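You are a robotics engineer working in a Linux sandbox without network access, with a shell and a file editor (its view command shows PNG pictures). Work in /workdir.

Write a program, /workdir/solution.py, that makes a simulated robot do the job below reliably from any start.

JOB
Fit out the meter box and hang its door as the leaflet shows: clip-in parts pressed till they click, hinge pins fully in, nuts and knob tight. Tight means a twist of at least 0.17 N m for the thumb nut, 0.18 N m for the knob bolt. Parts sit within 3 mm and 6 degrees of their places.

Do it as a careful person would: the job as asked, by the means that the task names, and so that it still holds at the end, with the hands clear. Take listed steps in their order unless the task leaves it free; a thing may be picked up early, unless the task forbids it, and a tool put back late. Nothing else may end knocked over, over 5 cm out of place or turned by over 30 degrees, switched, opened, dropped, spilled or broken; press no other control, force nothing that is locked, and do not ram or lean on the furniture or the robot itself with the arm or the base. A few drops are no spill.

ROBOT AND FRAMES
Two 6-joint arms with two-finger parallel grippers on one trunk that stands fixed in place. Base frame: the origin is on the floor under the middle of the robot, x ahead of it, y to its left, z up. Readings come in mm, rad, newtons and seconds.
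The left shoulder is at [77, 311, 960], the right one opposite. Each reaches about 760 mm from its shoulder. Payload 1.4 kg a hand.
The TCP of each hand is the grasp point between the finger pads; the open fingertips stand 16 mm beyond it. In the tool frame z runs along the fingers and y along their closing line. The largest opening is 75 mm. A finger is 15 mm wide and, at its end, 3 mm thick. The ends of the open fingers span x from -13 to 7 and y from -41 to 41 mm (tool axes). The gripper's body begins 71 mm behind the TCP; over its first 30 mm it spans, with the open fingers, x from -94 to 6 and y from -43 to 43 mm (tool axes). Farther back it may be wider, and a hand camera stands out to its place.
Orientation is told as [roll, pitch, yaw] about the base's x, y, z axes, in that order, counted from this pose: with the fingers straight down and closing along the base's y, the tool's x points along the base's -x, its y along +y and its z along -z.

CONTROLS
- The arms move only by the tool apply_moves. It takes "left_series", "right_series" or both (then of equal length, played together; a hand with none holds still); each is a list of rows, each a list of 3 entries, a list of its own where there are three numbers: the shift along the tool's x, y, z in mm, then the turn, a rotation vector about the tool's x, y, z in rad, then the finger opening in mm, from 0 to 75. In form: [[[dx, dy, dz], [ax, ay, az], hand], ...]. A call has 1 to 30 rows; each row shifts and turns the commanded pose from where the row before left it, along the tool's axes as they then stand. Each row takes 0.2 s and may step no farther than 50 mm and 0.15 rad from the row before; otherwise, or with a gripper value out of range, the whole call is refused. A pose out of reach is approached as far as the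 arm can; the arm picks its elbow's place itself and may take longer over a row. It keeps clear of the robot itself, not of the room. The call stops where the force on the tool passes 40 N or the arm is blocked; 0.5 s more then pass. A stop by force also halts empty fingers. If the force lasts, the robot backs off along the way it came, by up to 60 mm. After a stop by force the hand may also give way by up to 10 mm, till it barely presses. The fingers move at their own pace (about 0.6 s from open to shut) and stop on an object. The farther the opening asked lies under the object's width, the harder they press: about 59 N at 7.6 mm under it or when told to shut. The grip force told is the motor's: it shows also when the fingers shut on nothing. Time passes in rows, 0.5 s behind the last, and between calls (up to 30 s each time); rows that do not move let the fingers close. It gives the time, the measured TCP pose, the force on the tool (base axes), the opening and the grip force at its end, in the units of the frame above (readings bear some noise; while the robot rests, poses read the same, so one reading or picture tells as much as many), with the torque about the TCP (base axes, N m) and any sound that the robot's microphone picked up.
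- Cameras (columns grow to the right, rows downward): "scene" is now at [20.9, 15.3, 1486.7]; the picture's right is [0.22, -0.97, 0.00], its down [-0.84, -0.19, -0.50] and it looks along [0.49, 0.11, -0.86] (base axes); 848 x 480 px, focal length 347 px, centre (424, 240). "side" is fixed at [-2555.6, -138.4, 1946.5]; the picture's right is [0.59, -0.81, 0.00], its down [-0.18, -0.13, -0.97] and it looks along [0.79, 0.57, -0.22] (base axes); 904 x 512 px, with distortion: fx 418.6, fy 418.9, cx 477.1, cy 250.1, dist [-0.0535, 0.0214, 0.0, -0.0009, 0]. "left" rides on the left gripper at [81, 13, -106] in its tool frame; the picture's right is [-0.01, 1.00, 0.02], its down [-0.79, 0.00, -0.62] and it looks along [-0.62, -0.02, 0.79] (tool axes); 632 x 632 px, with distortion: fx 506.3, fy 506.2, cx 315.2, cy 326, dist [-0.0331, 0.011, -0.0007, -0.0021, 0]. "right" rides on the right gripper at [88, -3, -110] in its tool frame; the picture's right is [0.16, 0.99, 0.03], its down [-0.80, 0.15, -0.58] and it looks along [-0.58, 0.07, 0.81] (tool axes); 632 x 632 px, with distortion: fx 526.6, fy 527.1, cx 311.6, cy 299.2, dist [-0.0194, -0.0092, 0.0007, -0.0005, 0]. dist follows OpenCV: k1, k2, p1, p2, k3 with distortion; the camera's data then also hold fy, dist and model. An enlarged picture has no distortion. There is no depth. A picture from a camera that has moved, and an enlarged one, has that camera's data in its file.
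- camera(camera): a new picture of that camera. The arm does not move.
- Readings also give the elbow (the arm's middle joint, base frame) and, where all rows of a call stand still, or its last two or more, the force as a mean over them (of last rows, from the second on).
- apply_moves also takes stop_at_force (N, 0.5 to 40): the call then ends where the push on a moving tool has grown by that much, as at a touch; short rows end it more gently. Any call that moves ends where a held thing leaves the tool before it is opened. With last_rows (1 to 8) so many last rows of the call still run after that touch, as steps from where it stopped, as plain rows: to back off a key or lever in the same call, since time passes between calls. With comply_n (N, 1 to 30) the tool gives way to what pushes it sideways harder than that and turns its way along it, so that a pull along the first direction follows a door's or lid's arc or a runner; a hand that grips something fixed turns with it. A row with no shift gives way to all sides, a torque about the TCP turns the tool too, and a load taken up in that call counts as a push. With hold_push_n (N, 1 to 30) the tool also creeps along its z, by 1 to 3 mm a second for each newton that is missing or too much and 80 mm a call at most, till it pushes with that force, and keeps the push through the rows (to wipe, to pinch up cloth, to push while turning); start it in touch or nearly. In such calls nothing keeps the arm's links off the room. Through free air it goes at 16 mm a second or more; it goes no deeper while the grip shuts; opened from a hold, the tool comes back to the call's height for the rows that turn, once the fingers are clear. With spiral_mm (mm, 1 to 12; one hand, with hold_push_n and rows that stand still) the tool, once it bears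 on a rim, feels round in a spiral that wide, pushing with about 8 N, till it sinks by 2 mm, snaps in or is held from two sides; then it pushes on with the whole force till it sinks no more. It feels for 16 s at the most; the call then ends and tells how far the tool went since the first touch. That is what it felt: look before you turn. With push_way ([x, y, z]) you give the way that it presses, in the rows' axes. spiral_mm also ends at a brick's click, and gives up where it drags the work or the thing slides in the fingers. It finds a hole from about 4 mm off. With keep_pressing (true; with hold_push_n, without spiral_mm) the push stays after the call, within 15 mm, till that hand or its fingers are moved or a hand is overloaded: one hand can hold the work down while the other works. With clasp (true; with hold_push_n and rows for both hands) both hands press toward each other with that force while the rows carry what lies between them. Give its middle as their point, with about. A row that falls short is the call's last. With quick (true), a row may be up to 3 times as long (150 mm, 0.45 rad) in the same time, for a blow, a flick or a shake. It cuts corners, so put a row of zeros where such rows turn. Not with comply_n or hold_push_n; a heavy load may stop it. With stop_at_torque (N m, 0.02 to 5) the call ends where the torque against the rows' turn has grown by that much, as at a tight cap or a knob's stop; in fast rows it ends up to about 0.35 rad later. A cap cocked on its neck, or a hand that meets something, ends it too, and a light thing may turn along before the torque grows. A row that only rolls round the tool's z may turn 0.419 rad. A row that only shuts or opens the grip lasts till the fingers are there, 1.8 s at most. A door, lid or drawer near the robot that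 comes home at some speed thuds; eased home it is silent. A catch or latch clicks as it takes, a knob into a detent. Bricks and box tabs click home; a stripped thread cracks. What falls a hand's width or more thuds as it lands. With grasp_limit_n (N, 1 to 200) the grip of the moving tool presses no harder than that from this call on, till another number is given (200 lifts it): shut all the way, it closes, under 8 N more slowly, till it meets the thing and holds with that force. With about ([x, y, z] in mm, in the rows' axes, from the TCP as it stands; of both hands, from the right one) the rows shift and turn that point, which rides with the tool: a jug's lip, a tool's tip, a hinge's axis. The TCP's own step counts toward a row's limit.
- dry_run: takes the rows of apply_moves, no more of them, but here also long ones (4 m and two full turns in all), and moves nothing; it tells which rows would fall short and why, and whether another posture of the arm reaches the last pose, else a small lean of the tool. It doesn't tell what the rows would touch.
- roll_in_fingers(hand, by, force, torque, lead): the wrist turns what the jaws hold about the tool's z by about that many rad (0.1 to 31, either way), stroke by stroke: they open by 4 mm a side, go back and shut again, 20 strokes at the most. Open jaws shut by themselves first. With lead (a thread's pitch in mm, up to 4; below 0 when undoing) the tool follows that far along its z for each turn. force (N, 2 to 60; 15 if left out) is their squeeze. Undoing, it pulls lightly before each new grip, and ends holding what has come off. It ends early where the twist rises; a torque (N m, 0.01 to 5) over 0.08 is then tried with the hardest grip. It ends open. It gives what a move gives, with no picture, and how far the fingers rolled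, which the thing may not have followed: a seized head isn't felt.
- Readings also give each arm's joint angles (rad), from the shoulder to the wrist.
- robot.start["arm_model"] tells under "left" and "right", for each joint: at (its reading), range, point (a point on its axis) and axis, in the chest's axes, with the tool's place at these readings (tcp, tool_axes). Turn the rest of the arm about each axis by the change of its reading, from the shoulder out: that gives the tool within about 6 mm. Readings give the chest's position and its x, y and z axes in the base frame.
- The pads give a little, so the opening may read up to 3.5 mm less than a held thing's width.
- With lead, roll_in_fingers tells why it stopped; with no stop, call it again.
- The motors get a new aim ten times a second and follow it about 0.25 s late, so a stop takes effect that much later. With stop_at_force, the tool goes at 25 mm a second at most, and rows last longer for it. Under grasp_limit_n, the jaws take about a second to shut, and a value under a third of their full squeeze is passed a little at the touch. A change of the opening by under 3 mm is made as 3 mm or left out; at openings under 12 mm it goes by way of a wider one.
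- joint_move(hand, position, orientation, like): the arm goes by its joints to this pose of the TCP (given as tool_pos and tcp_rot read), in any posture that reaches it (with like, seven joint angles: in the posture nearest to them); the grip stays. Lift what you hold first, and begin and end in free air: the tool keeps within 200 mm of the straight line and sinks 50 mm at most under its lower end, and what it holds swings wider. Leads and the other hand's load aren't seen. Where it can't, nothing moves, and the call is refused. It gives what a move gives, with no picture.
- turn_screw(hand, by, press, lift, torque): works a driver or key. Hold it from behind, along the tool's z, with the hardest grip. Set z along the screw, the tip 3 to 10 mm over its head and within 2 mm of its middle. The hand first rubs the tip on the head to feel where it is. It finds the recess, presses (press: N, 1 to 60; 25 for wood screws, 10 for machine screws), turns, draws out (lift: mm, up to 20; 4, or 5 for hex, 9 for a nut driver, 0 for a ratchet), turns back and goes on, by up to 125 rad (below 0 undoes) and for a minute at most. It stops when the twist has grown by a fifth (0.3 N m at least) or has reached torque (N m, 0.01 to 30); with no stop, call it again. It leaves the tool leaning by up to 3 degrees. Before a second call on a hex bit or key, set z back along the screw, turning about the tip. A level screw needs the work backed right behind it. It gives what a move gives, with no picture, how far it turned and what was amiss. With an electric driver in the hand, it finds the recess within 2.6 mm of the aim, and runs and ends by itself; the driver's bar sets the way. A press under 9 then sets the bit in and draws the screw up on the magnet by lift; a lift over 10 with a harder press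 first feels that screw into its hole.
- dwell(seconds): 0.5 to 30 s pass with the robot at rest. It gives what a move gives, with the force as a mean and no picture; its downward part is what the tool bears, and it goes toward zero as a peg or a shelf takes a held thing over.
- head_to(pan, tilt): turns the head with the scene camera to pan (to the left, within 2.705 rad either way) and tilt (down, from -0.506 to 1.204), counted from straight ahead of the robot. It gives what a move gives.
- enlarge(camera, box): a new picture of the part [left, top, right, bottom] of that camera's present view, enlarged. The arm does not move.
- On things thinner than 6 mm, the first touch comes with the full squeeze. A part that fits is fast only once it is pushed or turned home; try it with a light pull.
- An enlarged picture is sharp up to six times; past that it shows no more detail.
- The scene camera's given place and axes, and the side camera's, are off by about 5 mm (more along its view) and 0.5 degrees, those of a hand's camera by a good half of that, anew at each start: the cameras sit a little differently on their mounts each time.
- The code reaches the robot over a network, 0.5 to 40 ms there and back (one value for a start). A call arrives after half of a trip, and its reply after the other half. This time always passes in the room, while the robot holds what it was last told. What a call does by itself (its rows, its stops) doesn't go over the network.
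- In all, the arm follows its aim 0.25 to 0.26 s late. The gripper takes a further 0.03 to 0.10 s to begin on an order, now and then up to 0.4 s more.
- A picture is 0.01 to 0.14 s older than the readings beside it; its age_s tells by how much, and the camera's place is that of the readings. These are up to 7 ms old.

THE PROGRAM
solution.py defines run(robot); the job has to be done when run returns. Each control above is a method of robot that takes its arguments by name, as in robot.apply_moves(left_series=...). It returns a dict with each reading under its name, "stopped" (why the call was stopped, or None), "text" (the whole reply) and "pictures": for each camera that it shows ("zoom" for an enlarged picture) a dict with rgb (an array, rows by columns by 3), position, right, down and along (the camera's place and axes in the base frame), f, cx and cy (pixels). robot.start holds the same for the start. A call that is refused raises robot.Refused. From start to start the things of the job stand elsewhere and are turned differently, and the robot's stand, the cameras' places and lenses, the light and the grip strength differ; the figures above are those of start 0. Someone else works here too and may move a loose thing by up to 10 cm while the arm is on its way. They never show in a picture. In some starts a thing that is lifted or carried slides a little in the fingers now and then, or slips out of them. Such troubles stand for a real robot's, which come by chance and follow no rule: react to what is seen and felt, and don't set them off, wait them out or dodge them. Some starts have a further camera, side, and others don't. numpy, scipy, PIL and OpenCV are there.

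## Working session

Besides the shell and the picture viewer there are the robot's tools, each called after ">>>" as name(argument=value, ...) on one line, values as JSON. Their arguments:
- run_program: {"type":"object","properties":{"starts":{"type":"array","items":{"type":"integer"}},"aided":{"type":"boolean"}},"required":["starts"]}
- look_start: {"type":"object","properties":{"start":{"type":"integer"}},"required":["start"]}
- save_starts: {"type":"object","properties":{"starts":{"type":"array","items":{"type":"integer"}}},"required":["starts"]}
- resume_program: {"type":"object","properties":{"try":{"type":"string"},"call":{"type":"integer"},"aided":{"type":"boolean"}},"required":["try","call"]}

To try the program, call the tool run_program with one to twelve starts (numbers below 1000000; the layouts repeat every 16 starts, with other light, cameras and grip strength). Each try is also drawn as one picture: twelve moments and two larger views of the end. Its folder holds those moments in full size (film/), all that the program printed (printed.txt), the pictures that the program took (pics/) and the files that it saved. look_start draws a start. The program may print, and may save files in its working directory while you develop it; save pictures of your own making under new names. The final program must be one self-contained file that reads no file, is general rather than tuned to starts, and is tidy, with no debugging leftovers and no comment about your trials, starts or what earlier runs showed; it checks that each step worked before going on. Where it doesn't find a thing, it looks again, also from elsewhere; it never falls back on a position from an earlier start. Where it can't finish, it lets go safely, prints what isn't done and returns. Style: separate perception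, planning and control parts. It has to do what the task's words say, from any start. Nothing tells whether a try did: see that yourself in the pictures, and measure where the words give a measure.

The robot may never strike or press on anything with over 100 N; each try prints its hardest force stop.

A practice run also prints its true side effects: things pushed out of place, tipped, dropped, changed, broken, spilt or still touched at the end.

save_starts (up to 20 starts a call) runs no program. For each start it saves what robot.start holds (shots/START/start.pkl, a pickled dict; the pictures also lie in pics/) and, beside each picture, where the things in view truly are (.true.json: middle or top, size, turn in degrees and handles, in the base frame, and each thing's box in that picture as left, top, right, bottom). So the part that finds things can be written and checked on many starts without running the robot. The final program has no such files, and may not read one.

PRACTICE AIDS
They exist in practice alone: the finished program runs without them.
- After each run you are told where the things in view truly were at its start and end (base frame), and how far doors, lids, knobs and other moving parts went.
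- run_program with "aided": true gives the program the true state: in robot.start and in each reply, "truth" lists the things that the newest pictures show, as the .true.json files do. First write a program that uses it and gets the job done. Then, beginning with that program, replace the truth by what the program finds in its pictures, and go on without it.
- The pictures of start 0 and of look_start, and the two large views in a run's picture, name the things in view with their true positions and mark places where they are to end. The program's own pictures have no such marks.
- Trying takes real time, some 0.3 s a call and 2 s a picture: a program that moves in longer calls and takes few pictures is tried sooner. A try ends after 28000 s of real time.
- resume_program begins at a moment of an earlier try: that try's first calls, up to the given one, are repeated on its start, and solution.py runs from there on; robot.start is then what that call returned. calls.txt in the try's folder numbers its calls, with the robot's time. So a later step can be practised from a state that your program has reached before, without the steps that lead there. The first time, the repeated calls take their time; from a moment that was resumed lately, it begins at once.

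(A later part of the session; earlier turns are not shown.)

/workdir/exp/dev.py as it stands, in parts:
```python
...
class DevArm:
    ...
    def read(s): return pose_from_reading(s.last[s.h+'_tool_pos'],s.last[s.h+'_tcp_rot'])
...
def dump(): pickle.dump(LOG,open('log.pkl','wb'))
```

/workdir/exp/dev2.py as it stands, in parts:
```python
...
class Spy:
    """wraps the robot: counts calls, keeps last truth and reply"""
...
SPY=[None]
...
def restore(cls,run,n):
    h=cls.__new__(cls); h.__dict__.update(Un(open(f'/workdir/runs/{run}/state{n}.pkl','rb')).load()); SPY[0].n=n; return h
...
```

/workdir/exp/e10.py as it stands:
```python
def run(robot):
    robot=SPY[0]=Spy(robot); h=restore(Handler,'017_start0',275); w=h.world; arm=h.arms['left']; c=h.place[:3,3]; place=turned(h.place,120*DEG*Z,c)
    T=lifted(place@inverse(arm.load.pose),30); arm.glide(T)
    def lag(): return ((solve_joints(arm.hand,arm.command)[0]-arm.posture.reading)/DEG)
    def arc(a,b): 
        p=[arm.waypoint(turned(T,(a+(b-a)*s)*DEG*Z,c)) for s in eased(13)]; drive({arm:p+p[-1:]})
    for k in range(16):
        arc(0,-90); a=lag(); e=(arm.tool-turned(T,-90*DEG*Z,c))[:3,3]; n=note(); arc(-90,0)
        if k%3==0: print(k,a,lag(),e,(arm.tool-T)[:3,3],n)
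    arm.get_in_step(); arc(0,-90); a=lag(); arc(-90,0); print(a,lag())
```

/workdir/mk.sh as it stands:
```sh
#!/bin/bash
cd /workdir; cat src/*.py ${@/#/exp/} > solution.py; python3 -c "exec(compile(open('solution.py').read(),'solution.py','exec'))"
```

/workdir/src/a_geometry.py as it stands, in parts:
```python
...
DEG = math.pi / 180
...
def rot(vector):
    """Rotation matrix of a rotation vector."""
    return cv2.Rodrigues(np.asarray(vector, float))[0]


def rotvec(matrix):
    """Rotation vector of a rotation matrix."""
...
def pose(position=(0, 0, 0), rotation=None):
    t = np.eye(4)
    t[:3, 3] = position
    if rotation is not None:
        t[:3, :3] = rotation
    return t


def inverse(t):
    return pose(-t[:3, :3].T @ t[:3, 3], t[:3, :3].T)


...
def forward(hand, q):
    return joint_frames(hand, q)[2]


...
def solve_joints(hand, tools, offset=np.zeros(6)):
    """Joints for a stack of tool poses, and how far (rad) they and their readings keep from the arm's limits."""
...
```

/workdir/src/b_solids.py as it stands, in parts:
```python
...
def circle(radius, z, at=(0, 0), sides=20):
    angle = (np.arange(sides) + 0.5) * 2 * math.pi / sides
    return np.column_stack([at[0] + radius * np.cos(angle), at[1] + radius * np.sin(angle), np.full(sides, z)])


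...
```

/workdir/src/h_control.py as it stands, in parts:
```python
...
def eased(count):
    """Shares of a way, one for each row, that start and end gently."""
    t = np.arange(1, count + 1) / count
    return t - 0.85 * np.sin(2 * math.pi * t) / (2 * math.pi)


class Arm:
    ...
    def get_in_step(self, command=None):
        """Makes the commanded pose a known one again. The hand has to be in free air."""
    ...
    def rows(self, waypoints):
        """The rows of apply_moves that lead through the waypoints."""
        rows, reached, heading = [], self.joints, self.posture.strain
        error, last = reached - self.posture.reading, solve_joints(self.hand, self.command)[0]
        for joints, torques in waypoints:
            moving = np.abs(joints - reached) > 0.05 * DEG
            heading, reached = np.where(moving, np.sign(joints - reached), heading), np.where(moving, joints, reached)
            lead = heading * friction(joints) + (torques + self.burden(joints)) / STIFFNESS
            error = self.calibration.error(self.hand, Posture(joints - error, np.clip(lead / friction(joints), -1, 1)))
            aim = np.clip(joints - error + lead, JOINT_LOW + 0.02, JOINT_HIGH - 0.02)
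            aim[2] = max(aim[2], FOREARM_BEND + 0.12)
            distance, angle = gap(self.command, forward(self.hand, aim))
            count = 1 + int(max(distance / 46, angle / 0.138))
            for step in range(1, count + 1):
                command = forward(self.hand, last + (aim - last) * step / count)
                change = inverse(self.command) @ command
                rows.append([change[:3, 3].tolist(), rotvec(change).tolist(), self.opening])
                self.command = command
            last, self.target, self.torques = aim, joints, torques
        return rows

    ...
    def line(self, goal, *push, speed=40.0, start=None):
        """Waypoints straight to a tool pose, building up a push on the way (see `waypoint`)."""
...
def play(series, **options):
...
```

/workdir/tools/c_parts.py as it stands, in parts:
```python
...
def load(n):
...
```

>>> resume_program(try="017_start0", call=275, aided=true)

```text
start 0: the program ran to its end; ended at 617 s after 37 calls; force stops 0; side effects: meter nut1 is still touched; picture: runs/027_start0/film.png
truly, at the start (base frame, mm): fuse board middle [674.0, -261.0, 766.0], turned -65.0 degrees; case door middle [596.0, 370.0, 777.0], turned 91.0 degrees; hinge pin middle [406.0, 432.0, 778.0], turned 88.0 degrees; hinge pin middle [451.0, 433.0, 778.0], turned 88.0 degrees; cable grommet middle [404.0, 174.0, 765.0], turned 21.0 degrees; cable grommet middle [435.0, 106.0, 765.0], turned -2.0 degrees; earth grommet middle [362.0, 326.0, 751.0], turned 11.0 degrees; thumb nut middle [435.0, -105.0, 765.0], turned -48.0 degrees; thumb nut middle [365.0, -47.0, 750.0], turned -156.0 degrees; fuse carrier middle [415.0, 53.0, 764.0], turned 134.0 degrees; fuse carrier middle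 [418.0, -298.0, 764.0], turned 118.0 degrees; fuse carrier middle [450.0, -220.0, 764.0], turned 36.0 degrees; neutral link middle [390.0, -278.0, 766.0], turned 59.0 degrees; main switch middle [485.0, -316.0, 766.0], turned -151.0 degrees; electric meter middle [533.0, -130.0, 773.0], turned 119.0 degrees; terminal cover middle [519.0, -252.0, 765.0], turned -75.0 degrees
truly, at the end (base frame, mm): fuse board middle [550.0, 72.0, 785.0], turned -90.0 degrees; case door middle [559.0, 370.0, 777.0], turned 90.0 degrees; cable grommet middle [461.0, 156.0, 773.0], turned 111.0 degrees; cable grommet middle [461.0, -11.0, 773.0], turned 174.0 degrees; earth grommet middle [461.0, 112.0, 774.0], turned 55.0 degrees; thumb nut middle [393.0, -104.0, 765.0], turned -49.0 degrees; thumb nut middle [511.0, 158.0, 813.0], turned -132.0 degrees; fuse carrier middle [375.0, 54.0, 764.0], turned 133.0 degrees; fuse carrier middle [375.0, -298.0, 764.0], turned 118.0 degrees; fuse carrier middle [408.0, -219.0, 764.0], turned 36.0 degrees; neutral link middle [347.0, -277.0, 766.0], turned 59.0 degrees; main switch middle [442.0, -316.0, 766.0], turned -152.0 degrees; electric meter middle [492.0, -130.0, 773.0], turned 119.0 degrees; terminal cover middle [477.0, -252.0, 765.0], turned -75.0 degrees; sight window middle [405.0, 286.0, 763.0], turned -134.0 degrees; meter case middle [531.0, 73.0, 800.0], turned -90.0 degrees
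0 [-0.06 -0.53 -0.67  0.75  0.21  0.23] [ 0.51 -0.74 -0.76  0.84 -0.24 -0.45] [-3.61 -1.75 -0.43] [-3.82 -0.59 -2.44] 
3 [ 0.07 -0.58 -0.82  1.35  0.38  0.53] [ 0.56 -0.73 -1.41  0.91 -0.18 -0.37] [-2.65 -3.6  -1.48] [-6.7  -0.03 -4.98] 
6 [ 0.23 -1.37  0.35  0.64  0.49  0.64] [ 0.75 -1.   -0.5   0.89 -0.19 -0.22] [-2.33 -5.69 -3.03] [-3.62 -2.75 -3.68] 
9 [ 0.27 -1.02 -0.46  1.21  0.6   0.86] [ 0.76 -1.03 -0.4   0.82 -0.2  -0.32] [-3.37 -5.41 -3.75] [-3.51 -2.85 -3.48] 
12 [ 0.27 -0.83 -0.95  1.27  0.44  0.49] [ 0.82 -1.38 -0.24  0.6  -0.2  -0.13] [-4.92 -5.22 -4.2 ] [-4.63 -3.13 -5.56] 
15 [ 0.77 -1.19 -0.34  1.08  0.84  1.17] [ 1.13 -1.57  0.09  0.51 -0.02  0.17] [-5.   -8.59 -4.43] [-4.43 -5.47 -5.65] 
[-0.18 -1.33  0.35  0.21  0.51  0.47] [ 0.2  -1.79  0.58  0.09 -0.32 -0.74]
```

```bash
cd /workdir && python3 - <<'E'
p='/workdir/src/h_control.py'; s=open(p).read()
s=s.replace('''                command = forward(self.hand, last + (aim - last) * step / count)
                change = inverse(self.command) @ command
                rows.append([change[:3, 3].tolist(), rotvec(change).tolist(), self.opening])
                self.command = command
''','''                change = inverse(self.command) @ forward(self.hand, last + (aim - last) * step / count)
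                shift, turn = change[:3, 3].round(1), rotvec(change).round(3)
                rows.append([shift.tolist(), turn.tolist(), self.opening])
                self.command = self.command @ pose(shift, rot(turn))
''')
open(p,'w').write(s)
E
sed -i 's/T=lifted(place@inverse(arm.load.pose),30); arm.glide(T)/T=lifted(place@inverse(arm.load.pose),30); arm.glide(T); arm.get_in_step()/' exp/e10.py
./mk.sh dev2.py e10.py
```

```text
(no output)
```

>>> resume_program(try="017_start0", call=275, aided=true)

```text
start 0: the program ran to its end; ended at 617 s after 38 calls; force stops 0; side effects: meter nut1 is still touched; picture: runs/028_start0/film.png
truly, at the start (base frame, mm): fuse board middle [674.0, -261.0, 766.0], turned -65.0 degrees; case door middle [596.0, 370.0, 777.0], turned 91.0 degrees; hinge pin middle [406.0, 432.0, 778.0], turned 88.0 degrees; hinge pin middle [451.0, 433.0, 778.0], turned 88.0 degrees; cable grommet middle [404.0, 174.0, 765.0], turned 21.0 degrees; cable grommet middle [435.0, 106.0, 765.0], turned -2.0 degrees; earth grommet middle [362.0, 326.0, 751.0], turned 11.0 degrees; thumb nut middle [435.0, -105.0, 765.0], turned -48.0 degrees; thumb nut middle [365.0, -47.0, 750.0], turned -156.0 degrees; fuse carrier middle [415.0, 53.0, 764.0], turned 134.0 degrees; fuse carrier middle [418.0, -298.0, 764.0], turned 118.0 degrees; fuse carrier middle [450.0, -220.0, 764.0], turned 36.0 degrees; neutral link middle [390.0, -278.0, 766.0], turned 59.0 degrees; main switch middle [485.0, -316.0, 766.0], turned -151.0 degrees; electric meter middle [533.0, -130.0, 773.0], turned 119.0 degrees; terminal cover middle [519.0, -252.0, 765.0], turned -75.0 degrees
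truly, at the end (base frame, mm): fuse board middle [550.0, 72.0, 785.0], turned -90.0 degrees; case door middle [559.0, 370.0, 777.0], turned 90.0 degrees; cable grommet middle [461.0, 156.0, 773.0], turned 111.0 degrees; cable grommet middle [461.0, -11.0, 773.0], turned 174.0 degrees; earth grommet middle [461.0, 112.0, 774.0], turned 55.0 degrees; thumb nut middle [393.0, -104.0, 765.0], turned -49.0 degrees; thumb nut middle [511.0, 159.0, 815.0], turned -132.0 degrees; fuse carrier middle [375.0, 54.0, 764.0], turned 133.0 degrees; fuse carrier middle [375.0, -298.0, 764.0], turned 118.0 degrees; fuse carrier middle [408.0, -219.0, 764.0], turned 36.0 degrees; neutral link middle [347.0, -277.0, 766.0], turned 59.0 degrees; main switch middle [442.0, -316.0, 766.0], turned -152.0 degrees; electric meter middle [492.0, -130.0, 773.0], turned 119.0 degrees; terminal cover middle [477.0, -252.0, 765.0], turned -75.0 degrees; sight window middle [405.0, 286.0, 763.0], turned -134.0 degrees; meter case middle [531.0, 73.0, 800.0], turned -90.0 degrees
0 [-0.23 -1.16  0.33  0.12  0.42  0.39] [ 0.24 -1.54  0.5  -0.1  -0.42 -0.6 ] [-2.14  0.76 -1.41] [-3.24  1.04 -3.51] 
3 [-0.2  -1.05  0.29  0.44  0.39  0.35] [ 0.25 -0.92 -0.42  0.34 -0.45 -0.29] [-0.75 -0.13 -0.83] [-4.2   0.98 -2.49] 
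6 [-0.37 -1.26  0.46  0.38  0.21  0.54] [ 0.36 -1.22 -0.24  0.16 -0.34 -0.45] [-0.51  0.72 -1.84] [-5.11  0.65 -4.12] 
9 [-0.27 -1.24  0.4   0.53  0.41  0.64] [ 0.16 -1.45  0.35 -0.28 -0.35 -0.47] [-0.19  0.47 -1.73] [-4.19  2.62 -3.39] 
12 [-0.24 -1.09 -0.04  0.74  0.59  0.79] [ 0.24 -1.34  0.19 -0.06 -0.21 -0.61] [-1.2   1.09 -2.43] [-3.79  1.91 -3.3 ] 
15 [-0.05 -1.19  0.36  0.35  0.54  0.96] [ 0.33 -1.24  0.22  0.21 -0.41 -0.39] [-2.03 -1.71 -1.52] [-2.69 -0.02 -2.35] 
[-0.24 -1.07 -0.14  0.56  0.41  0.38] [ 0.12 -1.39  0.27  0.12 -0.5  -0.58]
```

```bash
cd /workdir && cat > exp/e10.py <<'E'
def aim(arm,qs,rd):
    rows=[]
    for q in qs:
        ch=inverse(arm.command)@forward(arm.hand,q); s,t=ch[:3,3],rotvec(ch)
        if rd: s,t=s.round(rd[0]),t.round(rd[1])
        rows.append([s.tolist(),t.tolist(),arm.opening]); arm.command=arm.command@pose(s,rot(t))
    play({arm:rows})
def run(robot):
    robot=SPY[0]=Spy(robot); h=restore(Handler,'017_start0',275); w=h.world; arm=h.arms['right']; L={}
    q=np.array([0.2,.6,1.3,.7,.2,.3]); d=np.array([1,-1,-1,-1,1,1])*2*DEG
    for tag,n,rows,rd in (('a',120,4,None),('b',120,4,(1,3)),('c',40,26,None),('d',40,26,(1,3))):
        arm.get_in_step(forward('right',q)); L[tag]=[]
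        for k in range(n):
            a,b=(q,q+d) if k%2==0 else (q+d,q); aim(arm,[a+(b-a)*s for s in eased(rows)]+[b],rd); L[tag].append((solve_joints('right',arm.command)[0]-arm.posture.reading)/DEG)
    pickle.dump(L,open('log.pkl','wb'))
E
./mk.sh dev2.py e10.py
cat > /tmp/pl.py <<'E'
import pickle,numpy as np,cv2,sys
L=pickle.load(open(sys.argv[1],'rb')); im=np.full((1200,1600,3),255,np.uint8)
for i,(t,a) in enumerate(L.items()):
    a=np.array(a)
    for j in range(6):
        for g in (-1,-.5,0,.5,1): cv2.line(im,(400*i,int(200*j+100-g*70)),(400*i+390,int(200*j+100-g*70)),(200,200,200) if g else (0,0,0))
        for k,v in enumerate(a[:,j]): cv2.circle(im,(int(400*i+k*390/len(a)),int(200*j+100-v*70)),2,(255,0,0) if k%2 else (0,0,255),-1)
cv2.imwrite('/tmp/p.png',im)
E
```

```text
(no output)
```

>>> resume_program(try="017_start0", call=275, aided=true)

```text
start 0: the program ran to its end; ended at 1303 s after 324 calls; force stops 0; side effects: meter nut1 is still touched; picture: runs/029_start0/film.png
truly, at the start (base frame, mm): fuse board middle [674.0, -261.0, 766.0], turned -65.0 degrees; case door middle [596.0, 370.0, 777.0], turned 91.0 degrees; hinge pin middle [406.0, 432.0, 778.0], turned 88.0 degrees; hinge pin middle [451.0, 433.0, 778.0], turned 88.0 degrees; cable grommet middle [404.0, 174.0, 765.0], turned 21.0 degrees; cable grommet middle [435.0, 106.0, 765.0], turned -2.0 degrees; earth grommet middle [362.0, 326.0, 751.0], turned 11.0 degrees; thumb nut middle [435.0, -105.0, 765.0], turned -48.0 degrees; thumb nut middle [365.0, -47.0, 750.0], turned -156.0 degrees; fuse carrier middle [415.0, 53.0, 764.0], turned 134.0 degrees; fuse carrier middle [418.0, -298.0, 764.0], turned 118.0 degrees; fuse carrier middle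 [450.0, -220.0, 764.0], turned 36.0 degrees; neutral link middle [390.0, -278.0, 766.0], turned 59.0 degrees; main switch middle [485.0, -316.0, 766.0], turned -151.0 degrees; electric meter middle [533.0, -130.0, 773.0], turned 119.0 degrees; terminal cover middle [519.0, -252.0, 765.0], turned -75.0 degrees
truly, at the end (base frame, mm): fuse board middle [550.0, 72.0, 785.0], turned -90.0 degrees; case door middle [559.0, 370.0, 777.0], turned 90.0 degrees; cable grommet middle [461.0, 156.0, 773.0], turned 111.0 degrees; cable grommet middle [461.0, -11.0, 773.0], turned 174.0 degrees; earth grommet middle [461.0, 112.0, 774.0], turned 55.0 degrees; thumb nut middle [393.0, -104.0, 765.0], turned -49.0 degrees; thumb nut middle [513.0, 156.0, 810.0], turned 114.0 degrees; fuse carrier middle [375.0, 54.0, 764.0], turned 133.0 degrees; fuse carrier middle [375.0, -298.0, 764.0], turned 118.0 degrees; fuse carrier middle [408.0, -219.0, 764.0], turned 36.0 degrees; neutral link middle [347.0, -277.0, 766.0], turned 59.0 degrees; main switch middle [442.0, -316.0, 766.0], turned -152.0 degrees; electric meter middle [492.0, -130.0, 773.0], turned 119.0 degrees; terminal cover middle [477.0, -252.0, 765.0], turned -75.0 degrees; sight window middle [405.0, 286.0, 763.0], turned -134.0 degrees; meter case middle [531.0, 73.0, 800.0], turned -90.0 degrees
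```

```bash
cd /workdir && python3 /tmp/pl.py runs/029_start0/log.pkl
```

```text
(no output)
```

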